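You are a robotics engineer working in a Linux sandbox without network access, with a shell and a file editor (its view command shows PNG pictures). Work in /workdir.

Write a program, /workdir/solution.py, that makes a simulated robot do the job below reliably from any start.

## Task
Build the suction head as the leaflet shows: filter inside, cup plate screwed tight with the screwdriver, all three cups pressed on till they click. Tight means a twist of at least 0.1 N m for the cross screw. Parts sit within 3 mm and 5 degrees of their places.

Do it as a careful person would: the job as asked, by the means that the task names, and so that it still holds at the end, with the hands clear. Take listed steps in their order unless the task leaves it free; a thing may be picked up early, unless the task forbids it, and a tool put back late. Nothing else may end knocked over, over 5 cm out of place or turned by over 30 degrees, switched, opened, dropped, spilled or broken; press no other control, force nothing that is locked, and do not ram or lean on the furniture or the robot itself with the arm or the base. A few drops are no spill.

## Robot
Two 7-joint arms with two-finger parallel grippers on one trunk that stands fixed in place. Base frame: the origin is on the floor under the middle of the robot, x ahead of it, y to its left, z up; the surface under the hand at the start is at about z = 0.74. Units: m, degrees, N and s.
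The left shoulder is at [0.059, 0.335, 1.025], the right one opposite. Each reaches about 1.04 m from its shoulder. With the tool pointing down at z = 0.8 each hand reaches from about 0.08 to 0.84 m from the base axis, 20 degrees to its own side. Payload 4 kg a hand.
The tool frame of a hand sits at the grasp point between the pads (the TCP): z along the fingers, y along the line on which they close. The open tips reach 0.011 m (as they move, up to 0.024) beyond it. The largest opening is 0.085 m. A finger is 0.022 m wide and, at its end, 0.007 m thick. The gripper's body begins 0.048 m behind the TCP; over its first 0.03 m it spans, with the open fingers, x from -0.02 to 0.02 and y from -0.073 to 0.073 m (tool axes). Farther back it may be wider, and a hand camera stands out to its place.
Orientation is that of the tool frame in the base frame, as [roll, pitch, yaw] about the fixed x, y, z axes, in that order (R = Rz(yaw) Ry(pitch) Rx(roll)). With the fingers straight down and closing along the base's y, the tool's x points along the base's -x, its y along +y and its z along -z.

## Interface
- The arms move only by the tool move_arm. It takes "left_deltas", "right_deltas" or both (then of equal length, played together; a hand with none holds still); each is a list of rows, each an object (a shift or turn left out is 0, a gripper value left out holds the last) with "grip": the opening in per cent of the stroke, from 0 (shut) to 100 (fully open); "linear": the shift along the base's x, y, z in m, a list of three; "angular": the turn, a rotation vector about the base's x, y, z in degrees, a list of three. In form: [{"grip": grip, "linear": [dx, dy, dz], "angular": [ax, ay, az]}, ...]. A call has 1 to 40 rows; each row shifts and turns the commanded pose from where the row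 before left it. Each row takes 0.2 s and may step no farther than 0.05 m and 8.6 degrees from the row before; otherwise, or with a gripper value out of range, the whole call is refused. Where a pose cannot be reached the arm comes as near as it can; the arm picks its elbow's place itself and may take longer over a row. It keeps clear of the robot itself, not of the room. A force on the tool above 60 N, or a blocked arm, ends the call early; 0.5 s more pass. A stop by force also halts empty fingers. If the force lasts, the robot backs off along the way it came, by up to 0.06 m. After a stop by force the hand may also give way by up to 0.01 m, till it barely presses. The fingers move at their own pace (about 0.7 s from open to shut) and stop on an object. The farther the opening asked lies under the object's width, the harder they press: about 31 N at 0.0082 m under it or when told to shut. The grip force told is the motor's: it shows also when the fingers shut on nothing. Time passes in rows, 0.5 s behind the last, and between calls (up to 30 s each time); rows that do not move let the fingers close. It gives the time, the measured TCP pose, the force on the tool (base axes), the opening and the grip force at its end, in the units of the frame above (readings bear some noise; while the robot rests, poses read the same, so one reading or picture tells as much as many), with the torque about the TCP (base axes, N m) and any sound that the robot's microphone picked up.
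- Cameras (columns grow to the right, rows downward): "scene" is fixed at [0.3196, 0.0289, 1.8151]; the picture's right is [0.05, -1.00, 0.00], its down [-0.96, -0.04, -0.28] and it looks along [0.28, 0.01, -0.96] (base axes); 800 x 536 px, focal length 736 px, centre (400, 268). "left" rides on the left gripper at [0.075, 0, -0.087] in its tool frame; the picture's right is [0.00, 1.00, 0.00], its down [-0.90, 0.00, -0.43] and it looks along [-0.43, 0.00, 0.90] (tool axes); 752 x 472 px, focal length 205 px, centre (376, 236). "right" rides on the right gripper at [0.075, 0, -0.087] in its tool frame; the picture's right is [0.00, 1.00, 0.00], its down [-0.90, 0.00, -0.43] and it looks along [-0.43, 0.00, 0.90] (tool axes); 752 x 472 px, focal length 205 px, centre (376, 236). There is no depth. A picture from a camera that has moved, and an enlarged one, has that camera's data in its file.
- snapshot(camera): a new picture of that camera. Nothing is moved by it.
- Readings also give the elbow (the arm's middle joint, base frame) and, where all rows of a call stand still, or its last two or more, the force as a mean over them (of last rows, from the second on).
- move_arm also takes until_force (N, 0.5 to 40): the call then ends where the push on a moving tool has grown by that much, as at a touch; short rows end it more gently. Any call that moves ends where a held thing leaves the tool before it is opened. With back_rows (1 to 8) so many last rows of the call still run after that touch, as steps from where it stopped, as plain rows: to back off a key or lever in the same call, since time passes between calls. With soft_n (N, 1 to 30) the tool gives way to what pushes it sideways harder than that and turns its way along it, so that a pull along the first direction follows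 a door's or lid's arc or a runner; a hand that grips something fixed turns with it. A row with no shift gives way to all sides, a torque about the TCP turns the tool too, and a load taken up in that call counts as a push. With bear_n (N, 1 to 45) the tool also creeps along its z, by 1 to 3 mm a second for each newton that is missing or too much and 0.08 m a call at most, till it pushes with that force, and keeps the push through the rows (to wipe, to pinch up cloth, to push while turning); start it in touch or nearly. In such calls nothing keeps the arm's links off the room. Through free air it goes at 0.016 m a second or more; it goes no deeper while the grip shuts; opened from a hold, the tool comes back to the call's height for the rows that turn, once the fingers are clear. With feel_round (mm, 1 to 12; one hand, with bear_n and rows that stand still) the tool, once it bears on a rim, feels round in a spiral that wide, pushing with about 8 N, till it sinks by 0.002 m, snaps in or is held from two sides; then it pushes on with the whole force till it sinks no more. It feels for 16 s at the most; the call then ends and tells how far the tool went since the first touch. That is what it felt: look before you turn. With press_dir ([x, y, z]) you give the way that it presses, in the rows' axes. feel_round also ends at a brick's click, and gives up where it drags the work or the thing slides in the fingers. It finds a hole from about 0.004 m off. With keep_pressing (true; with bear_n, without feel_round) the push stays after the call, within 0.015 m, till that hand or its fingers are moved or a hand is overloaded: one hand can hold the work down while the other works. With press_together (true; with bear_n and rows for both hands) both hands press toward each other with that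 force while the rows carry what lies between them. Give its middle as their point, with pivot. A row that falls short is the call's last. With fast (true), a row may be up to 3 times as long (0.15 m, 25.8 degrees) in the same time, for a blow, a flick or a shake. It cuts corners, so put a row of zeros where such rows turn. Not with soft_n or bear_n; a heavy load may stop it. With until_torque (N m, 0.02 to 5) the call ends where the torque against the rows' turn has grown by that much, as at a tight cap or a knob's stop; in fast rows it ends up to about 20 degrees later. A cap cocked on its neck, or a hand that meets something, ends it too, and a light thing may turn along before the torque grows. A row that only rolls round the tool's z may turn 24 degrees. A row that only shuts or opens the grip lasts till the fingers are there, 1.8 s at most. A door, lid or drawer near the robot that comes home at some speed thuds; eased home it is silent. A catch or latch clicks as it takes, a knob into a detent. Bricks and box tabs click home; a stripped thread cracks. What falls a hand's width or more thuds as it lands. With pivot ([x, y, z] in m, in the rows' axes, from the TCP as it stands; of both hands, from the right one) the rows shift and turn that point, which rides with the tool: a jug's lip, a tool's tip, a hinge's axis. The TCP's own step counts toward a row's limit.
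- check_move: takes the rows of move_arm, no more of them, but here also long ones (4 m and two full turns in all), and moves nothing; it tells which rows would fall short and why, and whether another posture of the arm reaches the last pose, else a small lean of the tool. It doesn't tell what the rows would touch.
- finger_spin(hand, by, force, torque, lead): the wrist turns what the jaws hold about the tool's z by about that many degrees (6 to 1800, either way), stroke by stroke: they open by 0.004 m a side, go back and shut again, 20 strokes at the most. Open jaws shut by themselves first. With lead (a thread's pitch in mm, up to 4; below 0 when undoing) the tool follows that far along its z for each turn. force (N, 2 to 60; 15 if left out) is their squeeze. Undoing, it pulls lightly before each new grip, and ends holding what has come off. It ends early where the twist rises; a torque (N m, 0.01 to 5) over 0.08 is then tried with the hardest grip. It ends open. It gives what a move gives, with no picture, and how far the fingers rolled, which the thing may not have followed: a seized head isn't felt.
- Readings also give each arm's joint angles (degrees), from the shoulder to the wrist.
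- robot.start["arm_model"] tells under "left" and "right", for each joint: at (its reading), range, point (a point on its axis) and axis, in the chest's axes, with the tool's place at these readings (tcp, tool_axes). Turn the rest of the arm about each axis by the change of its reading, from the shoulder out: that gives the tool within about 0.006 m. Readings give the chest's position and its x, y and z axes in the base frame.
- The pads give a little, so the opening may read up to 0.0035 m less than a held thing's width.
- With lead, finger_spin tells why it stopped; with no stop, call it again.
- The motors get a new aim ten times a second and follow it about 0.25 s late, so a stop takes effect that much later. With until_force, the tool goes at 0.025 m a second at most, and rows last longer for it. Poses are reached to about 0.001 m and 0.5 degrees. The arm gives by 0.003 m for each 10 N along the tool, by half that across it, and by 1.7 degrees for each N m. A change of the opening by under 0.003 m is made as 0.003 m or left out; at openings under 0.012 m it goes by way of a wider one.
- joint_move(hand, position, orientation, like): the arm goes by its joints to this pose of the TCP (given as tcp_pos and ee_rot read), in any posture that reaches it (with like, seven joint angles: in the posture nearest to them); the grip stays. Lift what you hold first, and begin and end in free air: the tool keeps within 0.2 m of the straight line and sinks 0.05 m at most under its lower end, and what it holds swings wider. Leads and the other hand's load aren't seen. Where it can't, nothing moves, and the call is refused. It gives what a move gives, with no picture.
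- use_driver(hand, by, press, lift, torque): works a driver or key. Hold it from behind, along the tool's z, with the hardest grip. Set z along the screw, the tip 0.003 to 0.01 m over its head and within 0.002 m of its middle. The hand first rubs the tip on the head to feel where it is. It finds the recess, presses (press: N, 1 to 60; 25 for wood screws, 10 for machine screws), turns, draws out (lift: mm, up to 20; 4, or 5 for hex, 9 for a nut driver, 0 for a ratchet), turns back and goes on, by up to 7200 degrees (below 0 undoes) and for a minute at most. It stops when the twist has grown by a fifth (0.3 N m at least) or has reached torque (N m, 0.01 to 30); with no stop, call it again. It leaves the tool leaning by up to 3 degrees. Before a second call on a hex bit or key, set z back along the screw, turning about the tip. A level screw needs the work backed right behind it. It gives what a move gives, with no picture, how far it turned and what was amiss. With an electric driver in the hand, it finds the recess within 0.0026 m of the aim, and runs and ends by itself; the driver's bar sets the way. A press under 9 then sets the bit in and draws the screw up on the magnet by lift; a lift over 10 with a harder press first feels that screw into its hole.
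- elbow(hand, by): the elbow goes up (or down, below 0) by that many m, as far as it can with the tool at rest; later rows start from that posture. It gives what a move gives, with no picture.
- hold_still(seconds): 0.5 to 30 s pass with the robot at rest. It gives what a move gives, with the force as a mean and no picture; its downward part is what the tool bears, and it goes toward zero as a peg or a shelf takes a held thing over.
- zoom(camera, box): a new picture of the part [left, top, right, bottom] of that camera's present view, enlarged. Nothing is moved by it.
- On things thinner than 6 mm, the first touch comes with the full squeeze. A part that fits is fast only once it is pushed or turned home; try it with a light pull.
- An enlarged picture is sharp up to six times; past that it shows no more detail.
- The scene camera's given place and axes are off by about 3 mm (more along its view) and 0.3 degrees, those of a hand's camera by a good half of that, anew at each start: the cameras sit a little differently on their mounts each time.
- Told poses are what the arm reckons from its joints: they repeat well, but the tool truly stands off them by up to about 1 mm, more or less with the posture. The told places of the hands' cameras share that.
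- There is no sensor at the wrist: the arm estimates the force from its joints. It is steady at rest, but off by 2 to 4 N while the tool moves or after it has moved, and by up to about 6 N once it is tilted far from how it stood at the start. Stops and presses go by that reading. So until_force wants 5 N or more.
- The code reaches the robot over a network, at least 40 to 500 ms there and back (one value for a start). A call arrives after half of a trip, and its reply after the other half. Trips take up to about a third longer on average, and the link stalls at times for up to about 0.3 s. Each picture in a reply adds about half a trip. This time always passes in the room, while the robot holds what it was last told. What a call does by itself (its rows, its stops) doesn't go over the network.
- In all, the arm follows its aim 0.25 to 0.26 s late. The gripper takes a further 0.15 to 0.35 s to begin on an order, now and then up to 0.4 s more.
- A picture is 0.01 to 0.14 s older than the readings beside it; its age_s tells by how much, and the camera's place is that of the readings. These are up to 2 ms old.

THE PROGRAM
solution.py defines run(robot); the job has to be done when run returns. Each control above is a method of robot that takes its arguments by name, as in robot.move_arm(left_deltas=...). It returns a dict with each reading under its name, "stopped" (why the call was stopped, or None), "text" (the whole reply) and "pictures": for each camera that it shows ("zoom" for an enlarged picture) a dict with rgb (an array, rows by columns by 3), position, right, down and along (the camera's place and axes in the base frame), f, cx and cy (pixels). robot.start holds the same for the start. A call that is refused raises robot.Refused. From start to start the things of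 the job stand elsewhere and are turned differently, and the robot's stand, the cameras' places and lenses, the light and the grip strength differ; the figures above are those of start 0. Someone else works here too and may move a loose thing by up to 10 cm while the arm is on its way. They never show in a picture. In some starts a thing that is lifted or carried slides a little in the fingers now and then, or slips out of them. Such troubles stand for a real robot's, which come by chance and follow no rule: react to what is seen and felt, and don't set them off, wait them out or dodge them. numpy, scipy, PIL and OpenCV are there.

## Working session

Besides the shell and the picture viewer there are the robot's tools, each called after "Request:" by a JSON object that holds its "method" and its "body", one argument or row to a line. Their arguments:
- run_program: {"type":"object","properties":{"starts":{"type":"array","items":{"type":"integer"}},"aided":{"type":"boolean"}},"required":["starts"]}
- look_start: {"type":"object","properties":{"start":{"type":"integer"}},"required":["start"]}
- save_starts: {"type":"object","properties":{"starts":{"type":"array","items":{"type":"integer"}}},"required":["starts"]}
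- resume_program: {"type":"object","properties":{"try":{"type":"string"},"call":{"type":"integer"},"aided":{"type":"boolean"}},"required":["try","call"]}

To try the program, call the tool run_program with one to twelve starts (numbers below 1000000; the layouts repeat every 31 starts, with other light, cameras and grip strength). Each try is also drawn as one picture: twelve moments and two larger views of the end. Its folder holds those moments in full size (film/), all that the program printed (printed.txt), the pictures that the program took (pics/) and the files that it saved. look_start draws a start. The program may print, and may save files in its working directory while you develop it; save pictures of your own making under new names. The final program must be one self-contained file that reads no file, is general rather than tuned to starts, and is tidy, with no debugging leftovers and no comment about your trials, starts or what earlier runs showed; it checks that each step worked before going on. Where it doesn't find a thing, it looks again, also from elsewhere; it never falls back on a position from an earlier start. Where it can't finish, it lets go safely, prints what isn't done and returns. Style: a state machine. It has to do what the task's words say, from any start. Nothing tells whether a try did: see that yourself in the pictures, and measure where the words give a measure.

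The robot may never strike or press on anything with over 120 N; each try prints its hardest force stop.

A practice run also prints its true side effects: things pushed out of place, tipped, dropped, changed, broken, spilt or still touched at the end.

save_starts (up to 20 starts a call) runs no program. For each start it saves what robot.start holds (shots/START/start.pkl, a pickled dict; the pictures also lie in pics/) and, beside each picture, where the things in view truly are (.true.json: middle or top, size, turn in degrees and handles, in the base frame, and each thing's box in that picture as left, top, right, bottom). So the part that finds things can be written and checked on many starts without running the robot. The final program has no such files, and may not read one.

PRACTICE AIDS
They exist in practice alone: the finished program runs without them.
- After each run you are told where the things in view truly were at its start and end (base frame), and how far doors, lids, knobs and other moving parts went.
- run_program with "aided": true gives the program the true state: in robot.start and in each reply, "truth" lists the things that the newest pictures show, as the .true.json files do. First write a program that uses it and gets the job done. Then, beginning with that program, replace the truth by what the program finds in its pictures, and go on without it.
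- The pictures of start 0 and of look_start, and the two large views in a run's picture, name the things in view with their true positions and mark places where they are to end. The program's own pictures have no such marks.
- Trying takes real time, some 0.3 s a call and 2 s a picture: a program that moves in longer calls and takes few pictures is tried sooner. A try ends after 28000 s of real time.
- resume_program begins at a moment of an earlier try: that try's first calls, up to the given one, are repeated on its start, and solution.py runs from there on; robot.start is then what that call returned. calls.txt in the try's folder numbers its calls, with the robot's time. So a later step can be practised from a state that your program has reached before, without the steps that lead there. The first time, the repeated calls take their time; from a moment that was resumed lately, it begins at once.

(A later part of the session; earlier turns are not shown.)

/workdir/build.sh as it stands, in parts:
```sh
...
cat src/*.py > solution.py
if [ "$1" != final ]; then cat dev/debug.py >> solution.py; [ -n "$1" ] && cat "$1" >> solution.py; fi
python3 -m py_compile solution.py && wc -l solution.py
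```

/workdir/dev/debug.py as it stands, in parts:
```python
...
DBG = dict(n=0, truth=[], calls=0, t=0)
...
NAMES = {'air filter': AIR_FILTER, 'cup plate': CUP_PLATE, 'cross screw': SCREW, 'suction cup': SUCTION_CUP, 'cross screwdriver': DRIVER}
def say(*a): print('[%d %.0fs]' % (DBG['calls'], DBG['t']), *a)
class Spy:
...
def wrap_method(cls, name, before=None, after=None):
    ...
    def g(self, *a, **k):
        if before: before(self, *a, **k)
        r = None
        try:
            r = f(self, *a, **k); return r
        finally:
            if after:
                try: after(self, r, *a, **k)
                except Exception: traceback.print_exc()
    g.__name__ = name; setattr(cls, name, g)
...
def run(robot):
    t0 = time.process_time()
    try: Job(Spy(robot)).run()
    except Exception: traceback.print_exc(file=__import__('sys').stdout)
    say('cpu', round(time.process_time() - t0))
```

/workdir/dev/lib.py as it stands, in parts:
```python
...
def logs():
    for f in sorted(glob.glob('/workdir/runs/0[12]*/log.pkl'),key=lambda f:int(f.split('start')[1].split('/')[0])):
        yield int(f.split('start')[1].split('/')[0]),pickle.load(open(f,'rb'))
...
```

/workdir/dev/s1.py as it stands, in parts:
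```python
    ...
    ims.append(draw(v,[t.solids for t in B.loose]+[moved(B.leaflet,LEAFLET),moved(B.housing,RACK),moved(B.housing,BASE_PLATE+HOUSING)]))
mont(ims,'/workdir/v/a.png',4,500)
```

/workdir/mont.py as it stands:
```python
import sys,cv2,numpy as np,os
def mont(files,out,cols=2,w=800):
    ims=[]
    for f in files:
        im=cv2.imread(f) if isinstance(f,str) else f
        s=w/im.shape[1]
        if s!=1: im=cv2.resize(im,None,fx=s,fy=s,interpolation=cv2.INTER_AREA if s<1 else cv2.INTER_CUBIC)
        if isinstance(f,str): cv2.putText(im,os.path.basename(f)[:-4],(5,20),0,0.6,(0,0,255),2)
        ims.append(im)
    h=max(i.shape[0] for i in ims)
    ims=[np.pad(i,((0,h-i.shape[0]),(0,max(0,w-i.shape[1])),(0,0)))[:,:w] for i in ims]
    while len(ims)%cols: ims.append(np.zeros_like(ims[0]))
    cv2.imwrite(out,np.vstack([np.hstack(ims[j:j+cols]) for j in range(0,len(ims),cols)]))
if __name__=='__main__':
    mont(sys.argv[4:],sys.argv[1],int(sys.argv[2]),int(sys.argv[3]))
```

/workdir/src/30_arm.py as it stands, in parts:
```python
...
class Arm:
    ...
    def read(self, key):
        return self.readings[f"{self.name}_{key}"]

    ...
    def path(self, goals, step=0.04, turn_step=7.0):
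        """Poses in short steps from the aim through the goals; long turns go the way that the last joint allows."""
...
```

Request:
{"method": "run_program", "body": {
  "starts": [0,1,2,11],
  "aided": true
}}

```text
start 0: the program ran to its end; ended at 122 s after 93 calls; force stops 0; side effects: none; picture: runs/021_start0/film.png
truly, at the start (base frame, m): air filter middle [0.667, 0.181, 0.759], turned -29.0 degrees; cup plate middle [0.606, 0.457, 0.755], turned -56.0 degrees; cross screw middle [0.722, -0.047, 0.744], turned -29.0 degrees; cross screw middle [0.665, -0.007, 0.744], turned 11.0 degrees; suction cup middle [0.644, -0.278, 0.758], turned 31.0 degrees; suction cup middle [0.727, 0.158, 0.758], turned 92.0 degrees; suction cup middle [0.705, -0.194, 0.758], turned -172.0 degrees; cross screwdriver middle [0.551, -0.128, 0.755], turned -81.0 degrees
truly, at the end (base frame, m): air filter middle [0.6, 0.09, 0.81], turned -29.0 degrees; cup plate middle [0.604, 0.373, 0.755], turned -63.0 degrees; cross screw middle [0.722, -0.047, 0.744], turned -29.0 degrees; cross screw middle [0.665, -0.007, 0.744], turned 11.0 degrees; suction cup middle [0.644, -0.278, 0.758], turned 31.0 degrees; suction cup middle [0.727, 0.158, 0.758], turned 92.0 degrees; suction cup middle [0.705, -0.194, 0.758], turned -172.0 degrees; leaflet middle [0.891, 0.059, 0.873], turned -93.0 degrees
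84 106s]  grasp plate left [0.6189 0.4663 0.7737] yaw 90 lean 0@-180 open 0.058 cost 0.0
[89 116s]   closed 0.0419 off [-0.3 -0.6  0.1] q [-18.1, 52.5, -8.0, 77.4, 8.3, 50.5, 98.0]
[92 120s]    stop: stopped in row 10 (left hand): the held thing left the tool; the commanded pose is now the measured one
seat_plate: the left hand was stopped: stopped in row 10 (left hand): the held thing left the tool; the commanded pose is now the measured one
Traceback (most recent call last):
  File "solution.py", line 1201, in run
    state = state()
  File "solution.py", line 1274, in seat_plate
    self.bring(arm, goal, 0.035)
    ~~~~~~~~~~^^^^^^^^^^^^^^^^^^
  File "solution.py", line 1156, in bring
    self.travel(arm, raised(goal @ inverse(arm.load.pose), height))
    ~~~~~~~~~~~^^^^^^^^^^^^^^^^^^^^^^^^^^^^^^^^^^^^^^^^^^^^^^^^^^^^
  File "solution.py", line 1028, in travel
    return arm.go(*way, goal, step=0.03 if arm.load else 0.045)
           ~~~~~~^^^^^^^^^^^^^^^^^^^^^^^^^^^^^^^^^^^^^^^^^^^^^^
  File "solution.py", line 640, in go
    raise Setback(f"the {self.name} hand was stopped: {stop}")
<run_path>.Setback: the left hand was stopped: stopped in row 10 (left hand): the held thing left the tool; the commanded pose is now the measured one

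During handling of the above exception, another exception occurred:

Traceback (most recent call last):
  File "solution.py", line 1411, in run
    try: Job(Spy(robot)).run()
         ~~~~~~~~~~~~~~~~~~~^^
  File "solution.py", line 1205, in run
    self.recover()
    ~~~~~~~~~~~~^^
  File "solution.py", line 1212, in recover
    arm.lift(0.025)
    ~~~~~~~~^^^^^^^
  File "solution.py", line 652, in lift
    self.go(self.within_reach(raised(self.aim, height)) if height > 0.02 else raised(self.aim, height), step=step)
    ~~~~~~~^^^^^^^^^^^^^^^^^^^^^^^^^^^^^^^^^^^^^^^^^^^^^^^^^^^^^^^^^^^^^^^^^^^^^^^^^^^^^^^^^^^^^^^^^^^^^^^^^^^^^^^
  File "solution.py", line 638, in go
    stop = self.move(*goals, **options)
  File "solution.py", line 630, in move
    stop = self.play(self.rows(part), **options)["stopped"]
           ~~~~~~~~~^^^^^^^^^^^^^^^^^^^^^^^^^^^^
  File "solution.py", line 623, in play
    return self.call("move_arm", **{self.name + "_deltas": rows}, **options)
           ~~~~~~~~~^^^^^^^^^^^^^^^^^^^^^^^^^^^^^^^^^^^^^^^^^^^^^^^^^^^^^^^^
  File "solution.py", line 619, in call
    raise Setback(f"the {name} slipped out of the {self.name} hand")
<run_path>.Setback: the plate slipped out of the left hand
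[93 122s] cpu 9

start 1: the program ran to its end; ended at 265 s after 196 calls; force stops 0; side effects: none; picture: runs/021_start1/film.png
truly, at the start (base frame, m): air filter middle [0.511, 0.243, 0.759], turned -11.0 degrees; cup plate middle [0.561, 0.505, 0.755], turned 178.0 degrees; cross screw middle [0.634, 0.25, 0.744], turned -30.0 degrees; cross screw middle [0.911, -0.092, 0.744], turned 107.0 degrees; suction cup middle [0.729, 0.111, 0.758], turned -76.0 degrees; suction cup middle [0.771, 0.047, 0.758], turned -75.0 degrees; suction cup middle [0.575, 0.045, 0.758], turned 27.0 degrees; cross screwdriver middle [0.483, -0.015, 0.755], turned -84.0 degrees
truly, at the end (base frame, m): air filter middle [0.65, 0.141, 0.81], turned -12.0 degrees; cup plate middle [0.635, 0.141, 0.83], turned -91.0 degrees; cross screw middle [0.65, 0.105, 0.824], turned -115.0 degrees; cross screw middle [0.911, -0.092, 0.744], turned 107.0 degrees; suction cup middle [0.729, 0.111, 0.758], turned -76.0 degrees; suction cup middle [0.771, 0.047, 0.758], turned -75.0 degrees; suction cup middle [0.575, 0.045, 0.758], turned 27.0 degrees
 7.3, 41.2, 58.2]
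[132 190s]  put down [0.3689 0.047  0.8162] yaw 15 lean 10@16
[136 194s]   see(scene) cup q0.47 at [0.729  0.1107 0.758 ] tilt 0 | off [-0.  -0.3  0. ] tilt 0 yaw -76.0
[143 194s]   see(scene) screw q0.46 at [0.3683 0.0474 0.7443] tilt 78 | off [0.3 1.4 0.3] tilt 78 yaw -128.0
[148 204s]   see(hand) screw q0.56 at [0.3674 0.0447 0.7443] tilt 78 | off [-0.6 -1.3  0.3] tilt 78 yaw -128.0
[148 204s]  grasp screw right [0.3635 0.0608 0.7658] yaw -76 lean 10@104 open 0.018 cost 1.0
[155 217s]   closed 0.0103 off [-0.3  0.3  1. ] q [43.7, 51.4, -22.5, 88.0, 30.6, 54.6, 23.8]
[160 226s]   load screw q1.00 at [0.6494 0.1024 0.8441] tilt 2 | off [-0.6 -3.6  2.1] tilt 1 yaw -120.0 moved [ 0.9 -0.2 -2.8] [-0.1 -2.7 -0.1] open 0.0103
[160 226s]  set_in [0.6456 0.0886 0.8446] yaw -105 lean 71@-105 q [-17.9, 84.5, -71.2, 87.1, 19.9, 8.0, 66.2]
[162 229s]    poke True [ 0.2 -0.   7.6] [-2.4, 1.3, 0.4]
[166 235s]    poke True [-0.9 -0.1  7.5] [-3.0, 0.5, 0.6]
[170 240s]    poke True [-0.5  1.   7.2] [-3.3, 0.5, -2.1]
[174 247s]    poke False [-0.3 -2.4 -0.9] [-7.5, -0.7, -0.2]
[180 256s]   see(scene) cup q0.47 at [0.7289 0.1107 0.758 ] tilt 0 | off [-0.1 -0.3  0. ] tilt 0 yaw -76.0
stand_screw: there is no way to take the screw
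[182 256s]   see(scene) cup q0.47 at [0.729  0.1107 0.758 ] tilt 0 | off [-0.  -0.3  0. ] tilt 0 yaw -76.0
stand_screw: there is no way to take the screw
[184 256s]   see(scene) cup q0.47 at [0.729  0.1107 0.758 ] tilt 0 | off [-0.  -0.3  0. ] tilt 0 yaw -76.0
stand_screw: there is no way to take the screw
[186 256s]   see(scene) cup q0.47 at [0.7289 0.1107 0.758 ] tilt 0 | off [-0.1 -0.3  0. ] tilt 0 yaw -76.0
stand_screw: there is no way to take the screw
[188 256s]   see(scene) cup q0.47 at [0.729  0.1107 0.758 ] tilt 0 | off [-0.  -0.3  0. ] tilt 0 yaw -76.0
stand_screw: there is no way to take the screw
[190 256s]   see(scene) cup q0.47 at [0.729  0.1107 0.758 ] tilt 0 | off [-0.  -0.3  0. ] tilt 0 yaw -76.0
stand_screw: there is no way to take the screw
[192 256s]   see(scene) cup q0.47 at [0.729  0.1107 0.758 ] tilt 0 | off [-0.  -0.3  0. ] tilt 0 yaw -76.0
stand_screw: there is no way to take the screw
[194 256s]   see(scene) cup q0.47 at [0.729  0.1106 0.758 ] tilt 0 | off [-0.  -0.4  0. ] tilt 0 yaw -76.0
stand_screw: there is no way to take the screw
[196 256s]   see(scene) cup q0.47 at [0.7289 0.1107 0.758 ] tilt 0 | off [-0.1 -0.3  0. ] tilt 0 yaw -76.0
stand_screw: there is no way to take the screw
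[196 256s] cpu 24

start 2: the program ran to its end; ended at 189 s after 127 calls; force stops 0; side effects: sh screw1 is still touched; picture: runs/021_start2/film.png
truly, at the start (base frame, m): air filter middle [0.743, 0.203, 0.759], turned -152.0 degrees; cup plate middle [0.496, 0.133, 0.755], turned 95.0 degrees; cross screw middle [0.69, 0.14, 0.744], turned -111.0 degrees; cross screw middle [0.647, -0.328, 0.744], turned -75.0 degrees; suction cup middle [0.753, 0.137, 0.758], turned -82.0 degrees; suction cup middle [0.477, -0.003, 0.758], turned -123.0 degrees; suction cup middle [0.707, -0.287, 0.758], turned -116.0 degrees; cross screwdriver middle [0.525, -0.177, 0.755], turned -66.0 degrees
truly, at the end (base frame, m): air filter middle [0.6, 0.04, 0.81], turned -152.0 degrees; cup plate middle [0.585, 0.04, 0.83], turned -90.0 degrees; cross screw middle [0.69, 0.14, 0.744], turned -111.0 degrees; cross screw middle [0.647, -0.329, 0.79], turned -75.0 degrees; suction cup middle [0.753, 0.137, 0.758], turned -82.0 degrees; suction cup middle [0.477, -0.003, 0.758], turned -123.0 degrees; suction cup middle [0.707, -0.287, 0.758], turned -116.0 degrees; cross screwdriver middle [0.525, -0.177, 0.755], turned -66.0 degrees; leaflet middle [0.889, 0.04, 0.873], turned -90.0 degrees
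168s]   see(hand) screw q0.52 at [ 0.6467 -0.3286  0.7443] tilt 78 | off [-0.3 -0.6  0.3] tilt 78 yaw -75.0
[118 173s]   see(hand) screw q0.49 at [ 0.6463 -0.3287  0.7443] tilt 78 | off [-0.7 -0.7  0.3] tilt 78 yaw -75.0
[118 173s]  grasp screw right [ 0.6479 -0.3264  0.765 ] yaw -126 lean 0@-180 open 0.018 cost 0.0
[125 186s]   closed 0.0106 off [ 1.1  0.4 -1.1] q [-5.8, 55.4, -11.9, 73.6, 12.3, 52.1, 45.7]
[126 187s]  put down [ 0.6488 -0.3259  0.7835] yaw -126 lean 0@-126
stand_screw: the screw cannot be brought to its place as it is held
[127 188s]  put down [ 0.6494 -0.3262  0.8097] yaw -126 lean 0@-171
Traceback (most recent call last):
  File "solution.py", line 1201, in run
    state = state()
  File "solution.py", line 1287, in stand_screw
    arm = self.fetch(SCREW, goals, 1 if holes[0][1] > origin(plate)[1] else -1)
  File "solution.py", line 1251, in fetch
    if not (apart(thing.middle, (0.44, 0.06)) < 0.2 and self.plan(thing, goals, self.arms)) and self.move_aside(thing, side):
                                                                                                ~~~~~~~~~~~~~~~^^^^^^^^^^^^^
  File "solution.py", line 1188, in move_aside
    self.put_down(arm, places)
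    ~~~~~~~~~~~~~^^^^^^^^^^^^^
  File "solution.py", line 1386, in g
    r = f(self, *a, **k); return r
  File "solution.py", line 1178, in put_down
    goal = self.choose_goal(arm, goals)
  File "solution.py", line 1151, in choose_goal
    raise Setback(f"the {arm.load.kind.name} cannot be brought to its place as it is held")
<run_path>.Setback: the screw cannot be brought to its place as it is held

During handling of the above exception, another exception occurred:

Traceback (most recent call last):
  File "solution.py", line 1411, in run
    try: Job(Spy(robot)).run()
         ~~~~~~~~~~~~~~~~~~~^^
  File "solution.py", line 1205, in run
    self.recover()
    ~~~~~~~~~~~~^^
  File "solution.py", line 1214, in recover
    self.put_down(arm, spare_places(arm.load.kind, self.bench.relief(), arm.side))
    ~~~~~~~~~~~~~^^^^^^^^^^^^^^^^^^^^^^^^^^^^^^^^^^^^^^^^^^^^^^^^^^^^^^^^^^^^^^^^^
  File "solution.py", line 1386, in g
    r = f(self, *a, **k); return r
  File "solution.py", line 1178, in put_down
    goal = self.choose_goal(arm, goals)
  File "solution.py", line 1151, in choose_goal
    raise Setback(f"the {arm.load.kind.name} cannot be brought to its place as it is held")
<run_path>.Setback: the screw cannot be brought to its place as it is held
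[127 188s] cpu 12

start 11: the program ran to its end; ended at 896 s after 586 calls; force stops 0; side effects: none; picture: runs/021_start11/film.png
truly, at the start (base frame, m): air filter middle [0.511, 0.042, 0.759], turned -17.0 degrees; cup plate middle [0.585, 0.333, 0.755], turned -112.0 degrees; cross screw middle [0.684, -0.294, 0.744], turned 154.0 degrees; cross screw middle [0.763, 0.098, 0.744], turned -57.0 degrees; suction cup middle [0.74, 0.182, 0.758], turned 56.0 degrees; suction cup middle [0.567, 0.185, 0.756], turned -2.0 degrees; suction cup middle [0.58, -0.065, 0.758], turned -89.0 degrees; cross screwdriver middle [0.466, -0.14, 0.755], turned -112.0 degrees
truly, at the end (base frame, m): cup plate middle [0.585, 0.09, 0.83], turned -89.0 degrees; cross screw middle [0.6, 0.055, 0.824], turned -89.0 degrees; cross screw middle [0.6, 0.125, 0.824], turned -173.0 degrees; suction cup middle [0.542, 0.092, 0.852], turned -164.0 degrees; suction cup middle [0.628, 0.141, 0.846], turned 151.0 degrees; suction cup middle [0.58, -0.065, 0.758], turned -89.0 degrees; cross screwdriver middle [0.466, -0.14, 0.755], turned -112.0 degrees; leaflet middle [0.896, 0.106, 0.873], turned -92.0 degrees
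7s]   see(hand) cup q0.45 at [0.4619 0.0269 0.7568] tilt 45 | off [-80.1 -65.1 -95.2] tilt 7 yaw -164.0
[519 807s]   see(hand) screwdriver q0.47 at [ 0.4663 -0.1351  0.7548] tilt 87 | off [ 0.3  4.9 -0.2] tilt 0 yaw -112.0
[526 818s]   see(hand) cup q0.42 at [0.6172 0.2253 0.7568] tilt 42 | off [-10.8  84.3 -89.2] tilt 1 yaw 151.0
[527 818s]   see(hand) cup q0.40 at [0.4664 0.1635 0.7568] tilt 49 | off [-75.6  71.5 -95.2] tilt 7 yaw -164.0
[534 828s]   see(hand) cup q0.53 at [ 0.6283 -0.0185  0.7568] tilt 56 | off [48.3 46.5 -1.2] tilt 0 yaw -89.0
[535 828s]   see(hand) cup q0.37 at [0.7749 0.0874 0.7568] tilt 69 | off [146.9 -53.6 -89.2] tilt 1 yaw 151.0
[536 828s]   see(hand) cup q0.30 at [0.7553 0.0935 0.7568] tilt 79 | off [127.3 -47.5 -89.2] tilt 1 yaw 151.0
[537 828s]   see(hand) screwdriver q0.37 at [ 0.4661 -0.1309  0.7548] tilt 87
[544 839s]   see(hand) cup q0.21 at [0.7441 0.2558 0.7568] tilt 72 | off [116.1 114.8 -89.2] tilt 1 yaw 151.0
[545 839s]   see(hand) cup q0.36 at [0.6306 0.2055 0.7568] tilt 116 | off [  2.6  64.5 -89.2] tilt 1 yaw 151.0
[546 839s]   see(hand) cup q0.34 at [0.7592 0.2733 0.7568] tilt 69 | off [131.2 132.3 -89.2] tilt 1 yaw 151.0
[547 839s]   see(hand) cup q0.71 at [ 0.5809 -0.0655  0.758 ] tilt 0 | off [ 0.9 -0.5  0. ] tilt 0 yaw -89.0
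[551 847s]   see(hand) cup q0.11 at [ 0.6439 -0.0092  0.7568] tilt 66 | off [63.9 55.8 -1.2] tilt 0 yaw -89.0
press_cup: the cup is not where it was
[560 860s]   see(hand) cup q0.44 at [0.4584 0.0261 0.7568] tilt 64 | off [-83.6 -65.9 -95.2] tilt 7 yaw -164.0
[561 860s]   see(hand) screwdriver q0.48 at [ 0.4662 -0.1351  0.7548] tilt 87 | off [ 0.2  4.9 -0.2] tilt 0 yaw -112.0
[568 871s]   see(hand) cup q0.32 at [0.6148 0.2297 0.7568] tilt 62 | off [-13.2  88.7 -89.2] tilt 1 yaw 151.0
[569 871s]   see(hand) cup q0.50 at [0.4689 0.1626 0.7568] tilt 46 | off [-73.1  70.6 -95.2] tilt 7 yaw -164.0
[576 881s]   see(hand) cup q0.51 at [ 0.6288 -0.019   0.7568] tilt 58 | off [48.8 46.  -1.2] tilt 0 yaw -89.0
[577 881s]   see(hand) cup q0.39 at [0.7749 0.088  0.7568] tilt 63 | off [146.9 -53.  -89.2] tilt 1 yaw 151.0
[578 881s]   see(hand) cup q0.27 at [0.7576 0.0892 0.7568] tilt 72 | off [129.6 -51.8 -89.2] tilt 1 yaw 151.0
[579 881s]   see(hand) cup q0.28 at [0.7557 0.0935 0.7568] tilt 78 | off [127.7 -47.5 -89.2] tilt 1 yaw 151.0
[585 894s]   see(hand) cup q0.02 at [0.4704 0.167  0.7568] tilt 65 | off [-71.6  75.  -95.2] tilt 7 yaw -164.0
press_cup: the cup is not where it was
[586 896s] cpu 54
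```

```bash
cd /workdir && python3 - <<'E'
p='dev/debug.py'; s=open(p).read()
s=s.replace("def say(*a): print('[%d %.0fs]' % (DBG['calls'], DBG['t']), *a)","""import builtins
LOG = open('log.txt', 'w')
def say(*a): builtins.print('[%d %.0fs]' % (DBG['calls'], DBG['t']), *a, file=LOG, flush=True)
def print(*a): say('!!', *a)""")
s=s.replace("except Exception: traceback.print_exc()","except Exception: say(traceback.format_exc())")
s=s.replace("except Exception: traceback.print_exc(file=__import__('sys').stdout)","except Exception: say('!! CRASH', traceback.format_exc()[-1500:]); builtins.print('CRASH')")
open(p,'w').write(s)
E
cut -c1-200 runs/021_start11/printed.txt | head -100
```

```text
[9 8s] calibrated left [-0.2831  0.0018 -3.3005] [-7.5, 21.1, -30.4, 125.7, 17.7, 37.2, 114.5]
[16 19s] calibrated right [ 0.0597  2.4461 -0.892 ] [-8.1, 21.4, -31.3, 125.4, 18.0, 37.7, 114.1]
[28 38s] housing [0.6001 0.0906 0.815 ] -0.687602443496833 [-0.0008  0.0033  0.    ]
[32 45s]   see(scene) cup q0.80 at [0.7405 0.1817 0.758 ] tilt 0 | off [ 0.5 -0.3  0. ] tilt 0 yaw 56.0
[33 45s]   see(scene) cup q0.83 at [ 0.5795 -0.0638  0.758 ] tilt 0 | off [-0.5  1.2  0. ] tilt 0 yaw -89.0
[34 45s]   see(scene) cup q0.74 at [0.568  0.1853 0.7568] tilt 67 | off [1.  0.3 0.8] tilt 67 yaw -2.0
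[35 45s]   see(scene) filter q0.81 at [0.5116 0.0427 0.759 ] tilt 0 | off [0.6 0.7 0. ] tilt 0 yaw -17.0
[36 45s]   see(scene) plate q0.75 at [0.5869 0.3328 0.755 ] tilt 0 yaw -111.9 | off [ 1.9 -0.2  0. ] tilt 0 yaw -112.0
[37 45s]   see(scene) screwdriver q0.60 at [ 0.4655 -0.137   0.7548] tilt 87
[44 45s]   see(scene) screw q0.53 at [ 0.6823 -0.2939  0.7443] tilt 78 | off [-1.7  0.1  0.3] tilt 78 yaw 154.0
[45 45s]   see(scene) screw q0.46 at [0.7637 0.0977 0.7443] tilt 78 | off [ 0.7 -0.3  0.3] tilt 78 yaw -57.0
[50 61s]   see(hand) filter q0.62 at [0.5115 0.0422 0.759 ] tilt 0 | off [0.5 0.2 0. ] tilt 0 yaw -17.0
[50 61s]  grasp filter left [0.5115 0.0422 0.7899] yaw 60 lean 0@-180 open 0.048 cost 0.0
[55 71s]   closed 0.0316 off [ 0.2 -0.4  0.3] q [23.8, 47.9, -14.9, 86.0, 14.9, 48.1, 76.1]
[60 77s]   load filter q1.00 at [0.601  0.0923 0.8478] tilt 1 | off [ 1.   1.3 -1.2] tilt 0 yaw -18.0 moved [-0.1 -0.   1.9] [ 0.1 -1.2  0.4] open 0.0316
[60 77s]  set_in [0.6001 0.0906 0.8426] yaw 60 lean 1@54 q [15.3, 47.6, -17.3, 67.0, 13.7, 67.4, 88.6]
[62 83s]    poke False [ 0.3  0.5 -1.6] [0.8, 3.9, 1.7]
[72 98s]   see(hand) plate q0.74 at [0.5847 0.3333 0.755 ] tilt 0 yaw -111.8 | off [-0.3  0.3  0. ] tilt 0 yaw -112.0
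[72 98s]  grasp plate left [0.5981 0.3279 0.7737] yaw 90 lean 0@-180 open 0.058 cost 0.0
[77 109s]   closed 0.0418 off [ 0.1 -0.7  0.7] q [-3.0, 48.7, -5.3, 85.7, 5.3, 46.1, 85.8]
[82 116s]   load plate q1.00 at [0.5863 0.0921 0.865 ] tilt 0 yaw -91.5 | off [1.3 1.1 0. ] tilt 0 yaw -91.0 moved [ 0.1 -0.7  0.3] [-0.1  0.1  0.5] open 0.0418
[82 116s]  set_in [0.5998 0.0898 0.8495] yaw 112 lean 0@32 q [23.2, 46.1, -0.7, 66.9, 0.1, 67.2, 45.5]
[84 121s]    poke True [ 0.2  0.4 -0.2] [0.6, 1.6, -2.1]
[94 138s]   see(hand) screw q0.47 at [ 0.6827 -0.2954  0.7443] tilt 78 | off [-1.3 -1.4  0.3] tilt 78 yaw 154.0
[94 138s]  grasp screw right [ 0.6952 -0.3016  0.765 ] yaw 154 lean 0@-180 open 0.018 cost 0.0
[101 151s]   closed 0.0109 off [-0.4  0.1  0.1] q [9.0, 60.4, 14.9, 60.8, -14.7, 60.4, -20.4]
[106 163s]   load screw q1.00 at [0.5988 0.0535 0.8424] tilt 3 | off [ 0.8 -3.5  2.4] tilt 2 yaw -91.0 moved [ 1.2  0.4 -2.8] [-0.3  0.6  2.8] open 0.0109
[106 163s]  set_in [0.5989 0.0408 0.842 ] yaw -87 lean 78@-90 q [-22.2, 84.9, -59.6, 82.5, -32.7, 35.9, 124.5]
[108 167s]    poke True [0.5 0.5 8.3] [-2.4, -0.5, 3.5]
[112 173s]    poke True [-0.9  0.5  8.2] [-1.8, -0.7, 2.6]
[116 179s]    poke True [-0.6  1.2  8.3] [-1.8, -1.3, 2.1]
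[120 184s]    poke True [-0.4 -0.9  8.4] [-1.7, -0.7, 2.8]
[124 190s]    poke True [0.9 0.7 8.4] [-2.9, -1.9, 3.3]
[128 196s]    poke True [ 0.3 -1.   8.4] [-2.4, -1.7, 2.9]
[132 202s]    poke True [1.5 0.  8.2] [-2.3, -2.1, 2.8]
[136 207s]    poke True [-1.6  1.1  8.4] [-1.6, -2.2, 2.6]
[140 213s]    poke True [-1.5 -1.3  8.4] [-2.0, -0.5, 2.4]
[144 219s]    poke True [-0.2  1.7  8.3] [-2.0, -1.4, 2.4]
[148 224s]    poke True [-0.  -1.2  8.2] [-1.8, -0.7, 2.6]
[152 230s]    poke True [2.  0.6 8.2] [-3.2, -0.8, 3.5]
[156 236s]    poke True [ 2.4 -0.8  8.5] [-2.0, -0.2, 2.9]
[160 242s]    poke True [-2.7 -0.2  8.2] [-1.5, -1.3, 1.6]
[164 247s]    poke True [-0.8  2.1  8.4] [-1.5, -1.2, 1.3]
[168 253s]    poke True [-1.9 -1.4  8.4] [-1.7, -0.2, 2.6]
[172 259s]    poke True [1.7 1.9 8.2] [-2.0, -2.0, 2.5]
[176 265s]    poke True [ 0.8 -3.  -0.2] [-2.2, -1.7, 2.7]
[186 282s]   see(hand) screw q0.50 at [0.7623 0.0988 0.7443] tilt 78 | off [-0.7  0.8  0.3] tilt 78 yaw -57.0
[191 291s]   see(hand) screw q0.50 at [0.7623 0.0995 0.7443] tilt 78 | off [-0.7  1.5  0.3] tilt 78 yaw -57.0
[191 291s]  grasp screw left [0.7578 0.0955 0.7659] yaw 42 lean 20@-138 open 0.022 cost 6.3
[199 306s]   closed 0.022 off [ 0.4 -2.4 -0. ] q [27.1, 70.6, 3.2, 39.4, 16.9, 63.6, 105.4]
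stand_screw: the fingers did not close on the screw
[210 313s]   see(scene) screw q0.45 at [0.7693 0.0943 0.7443] tilt 78 | off [ 0.3 -0.7  0.3] tilt 78 yaw -59.0
[214 323s]   see(hand) screw q0.61 at [0.7685 0.0934 0.7443] tilt 78 | off [-0.5 -1.6  0.3] tilt 78 yaw -59.0
[214 323s]  grasp screw right [0.7627 0.0895 0.7655] yaw -146 lean 30@-146 open 0.018 cost 3.8
[221 337s]   closed 0.0043 off [ 0.1 -0.9  2.8] q [26.1, 67.8, -10.1, 51.5, 10.9, 31.2, -1.0]
[227 354s]  put down [0.4352 0.034  0.8185] yaw -60 lean 30@-60
[237 358s]   see(scene) screw q0.48 at [0.4316 0.0435 0.7443] tilt 78 | off [0.6 1.5 0.3] tilt 78 yaw 27.0
[241 367s]   see(hand) screw q0.50 at [0.4322 0.0415 0.7443] tilt 78 | off [ 1.2 -0.5  0.3] tilt 78 yaw 27.0
[241 367s]  grasp screw right [0.4309 0.0441 0.765 ] yaw -62 lean 0@-180 open 0.018 cost 0.2
[248 381s]   closed 0.0105 off [ 0.3 -0.3  0.2] q [24.8, 54.6, -36.0, 87.7, 38.1, 50.7, 43.4]
[254 394s]  put down [0.3695 0.1218 0.8152] yaw -75 lean 0@-30
[264 398s]   see(scene) screw q0.45 at [0.3705 0.1218 0.7443] tilt 78 | off [1.5 1.8 0.3] tilt 78 yaw 12.0
[268 408s]   see(hand) screw q0.53 at [0.3705 0.1191 0.7443] tilt 78 | off [ 1.5 -0.9  0.3] tilt 78 yaw 12.0
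[268 408s]  grasp screw right [0.3697 0.1218 0.765 ] yaw -74 lean 0@-180 open 0.018 cost 0.0
[275 422s]   closed 0.0105 off [-0.  -0.   0.2] q [37.8, 55.3, -32.5, 83.3, 34.3, 51.5, 25.4]
[281 434s]  put down [0.4299 0.0422 0.815 ] yaw -75 lean 0@-165
[291 439s]   see(scene) screw q0.47 at [0.4309 0.043  0.7443] tilt 78 | off [-0.1  2.   0.3] tilt 78 yaw 12.0
[296 453s]   see(hand) screw q0.54 at [0.4305 0.041  0.7443] tilt 78 | off [-0.5 -0.   0.3] tilt 78 yaw 12.0
[296 453s]  grasp screw left [0.426  0.0567 0.7655] yaw -74 lean 30@106 open 0.018 cost 5.9
[303 466s]   closed 0.0105 off [-0.3 -0.9  1.3] q [21.6, 41.1, 0.8, 125.9, -103.2, 24.7, -26.6]
[308 478s]   load screw q1.00 at [0.5997 0.1245 0.8413] tilt 6 | off [-0.3 -0.5 -0.7] tilt 2 yaw -171.0 moved [-0.6  0.5  1.8] [ 0.5 -6.   1.3] open 0.0105
[308 478s]  set_in [0.5906 0.1442 0.8456] yaw 121 lean 54@119 q [-27.7, 47.7, -39.3, 111.6, -72.9, 15.2, 133.9]
[310 482s]    poke True [-0.3 -0.8  0.9] [-1.3, 1.4, 1.5]
[320 498s]   see(hand) cup q0.76 at [0.7397 0.1829 0.758 ] tilt 0 | off [-0.3  0.9  0. ] tilt 0 yaw 56.0
[320 498s]  grasp cup left [0.7397 0.1829 0.7791] yaw 90 lean 0@-180 open 0.055 cost 0.7
[325 508s]   closed 0.0251 off [0.5 0.1 3.3] q [9.0, 69.3, -11.3, 36.9, 11.0, 74.1, 74.0]
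[330 514s]   load cup q1.00 at [0.6303 0.1405 0.8709] tilt 0 | off [ 0.3 -0.5  2.9] tilt 2 yaw 55.0 moved [0. 0. 0.] [0. 0. 0.] open 0.0251
press_cup: the cup sits askew in the fingers
[336 530s]  put down [0.4308 0.0404 0.8317] yaw -135 lean 0@-26
[340 535s]   see(scene) cup q0.82 at [0.432  0.0406 0.758 ] tilt 0 | off [0.  1.6 0. ] tilt 0 yaw -170.0
[345 544s]   see(hand) cup q0.69 at [0.4322 0.0382 0.758 ] tilt 0 | off [ 0.2 -0.8  0. ] tilt 0 yaw -170.0
[345 544s]  grasp cup right [0.4322 0.0382 0.7791] yaw -90 lean 0@-180 open 0.055 cost 0.0
[350 554s]   closed 0.0248 off [0.6 0.6 1.4] q [26.7, 51.1, -31.0, 88.4, 31.7, 49.5, 20.6]
[355 561s]   load cup q1.00 at [0.5431 0.0899 0.8703] tilt 1 | off [ 1.1 -1.1 -0.7] tilt 0 yaw -162.0 moved [0.1 0.5 1. ] [ 0.  -1.2 -1.7] open 0.0375
[355 561s]  set_in [0.5415 0.0911 0.8679] yaw -92 lean 1@-88 q [29.4, 56.6, -32.4, 50.4, 27.0, 79.0, 35.7]
[357 565s]    poke True [-0.4  0.7 10.7] [-0.7, -0.1, 1.4]
False [-0.0006  0.0051  0.0006]
press_cup: the right hand was stopped: it fell short
[369 584s]   see(hand) cup q0.45 at [0.4585 0.0255 0.7568] tilt 63 | off [-83.5 -66.5 -94.2] tilt 8 yaw -164.0
[370 584s]   see(hand) screwdriver q0.48 at [ 0.4661 -0.1355  0.7548] tilt 87 | off [ 0.1  4.5 -0.2] tilt 0 yaw -112.0
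[377 595s]   see(hand) cup q0.52 at [0.4693 0.1635 0.7568] tilt 46 | off [-97.7 -21.5   0.8] tilt 67 yaw -2.0
[378 595s]   see(hand) cup q0.39 at [0.5676 0.1828 0.7568] tilt 67 | off [ 0.6 -2.2  0.8] tilt 67 yaw -2.0
[385 608s]   see(hand) cup q0.62 at [0.567  0.1855 0.7568] tilt 67 | off [-0.   0.5  0.8] tilt 67 yaw -2.0
[385 608s]  grasp cup left [0.5665 0.1988 0.7699] yaw 92 lean 10@92 open 0.055 cost 0.9
[390 618s]   closed 0.0251 off [0.  0.4 0.2] q [-5.2, 49.4, -22.8, 92.2, 11.4, 39.2, 69.4]
[396 632s]   load cup q1.00 at [0.6307 0.1406 0.8695] tilt 3 | off [ 2.7 -1.4  0.5] tilt 1 yaw 151.0 moved [1.2 2.5 1.3] [-0.4 -1.   2.2] open 0.0251
[396 632s]  set_in [0.6288 0.1481 0.8659] yaw -100 lean 56@78 q [-10.2, 60.4, -7.5, 64.2, -47.7, 81.6, -54.1]
[398 636s]    poke True [ 0.4 -1.6  5.1] [1.6, 0.8, -2.6]
[399 639s]     ['heard: snap']
True [ 0.0009 -0.0016 -0.001 ]
```

```bash
cd /workdir && cat > dev/sheet.py <<'E'
import sys,glob,cv2
sys.path.insert(0,'/workdir')
from mont import mont
# sheet.py cols width glob...
files=[f for g in sys.argv[3:] for f in sorted(glob.glob('/workdir/runs/'+g))]
ims=[]
for f in files:
    im=cv2.imread(f); cv2.putText(im,f.split('/')[3],(5,im.shape[0]-10),0,0.7,(0,255,0),2); ims.append(im)
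mont(ims,'/workdir/v/a.png',int(sys.argv[1]),int(sys.argv[2])); print(len(ims))
E
python3 dev/sheet.py 3 600 '021_start11/dbg/*load*.jpg' '021_start1/dbg/*load_screw*.jpg'
```

```text
8
```

View /workdir/v/a.png

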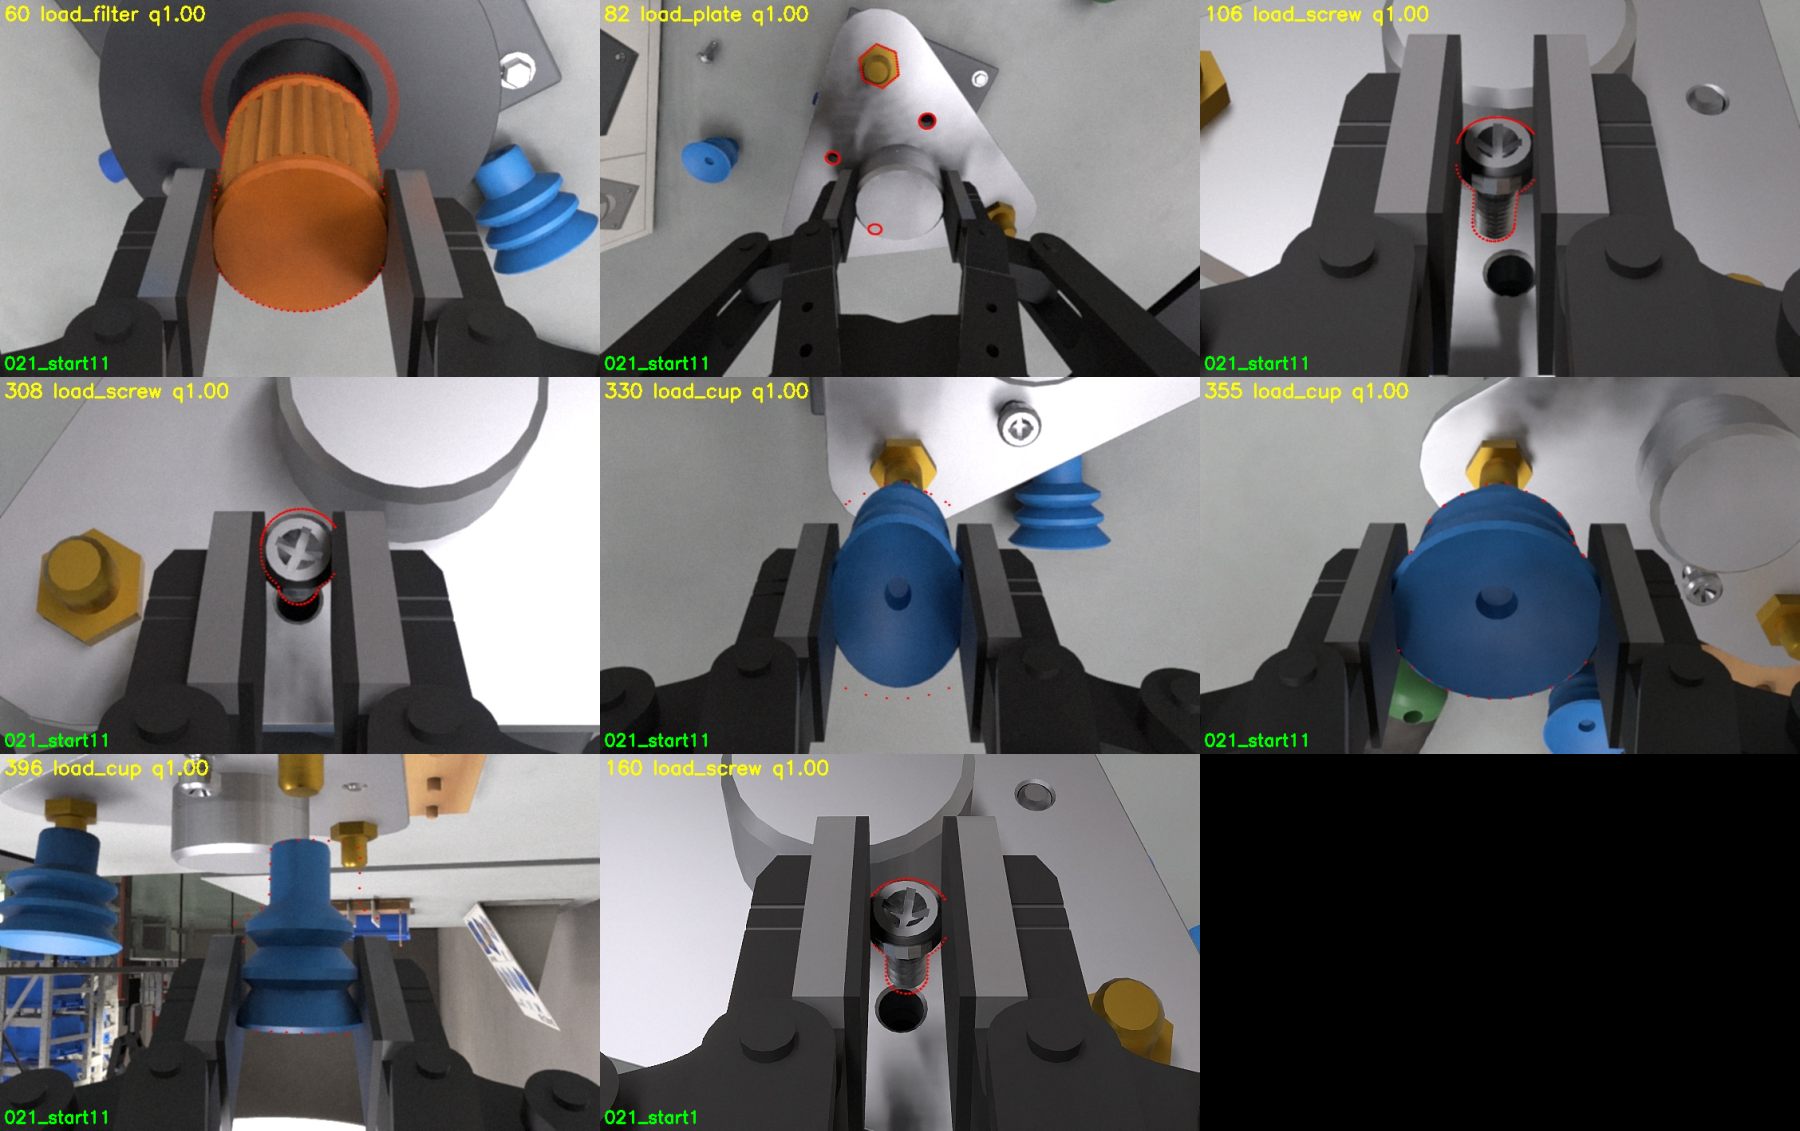

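```bash
cd /workdir && sed -n '192,200p;356,361p' runs/021_start11/calls.txt | cut -c1-330; ls runs/021_start11 runs/021_start11/film; python3 dev/sheet.py 4 450 '021_start11/dbg/*hand_screw*.jpg' '021_start[12]/dbg/*hand_screw*.jpg'
```

```text
192 293.5 s move_arm
193 294.8 s hold_still
194 296.1 s move_arm
195 299.6 s move_arm
196 301.7 s move_arm
197 303.0 s move_arm
198 304.7 s move_arm
199 306.3 s move_arm
200 307.8 s move_arm
356 562.9 s move_arm
357 564.7 s move_arm
358 567.4 s move_arm
359 569.8 s move_arm
360 572.1 s move_arm
361 573.7 s move_arm
runs/021_start11:
calls.txt
dbg
film
film.png
pics
printed.txt
solution.py

runs/021_start11/film:
00_0s.png
01_37s.png
02_83s.png
03_129s.png
04_213s.png
05_313s.png
06_399s.png
07_490s.png
08_579s.png
09_687s.png
10_794s.png
11_896s.png
22
```

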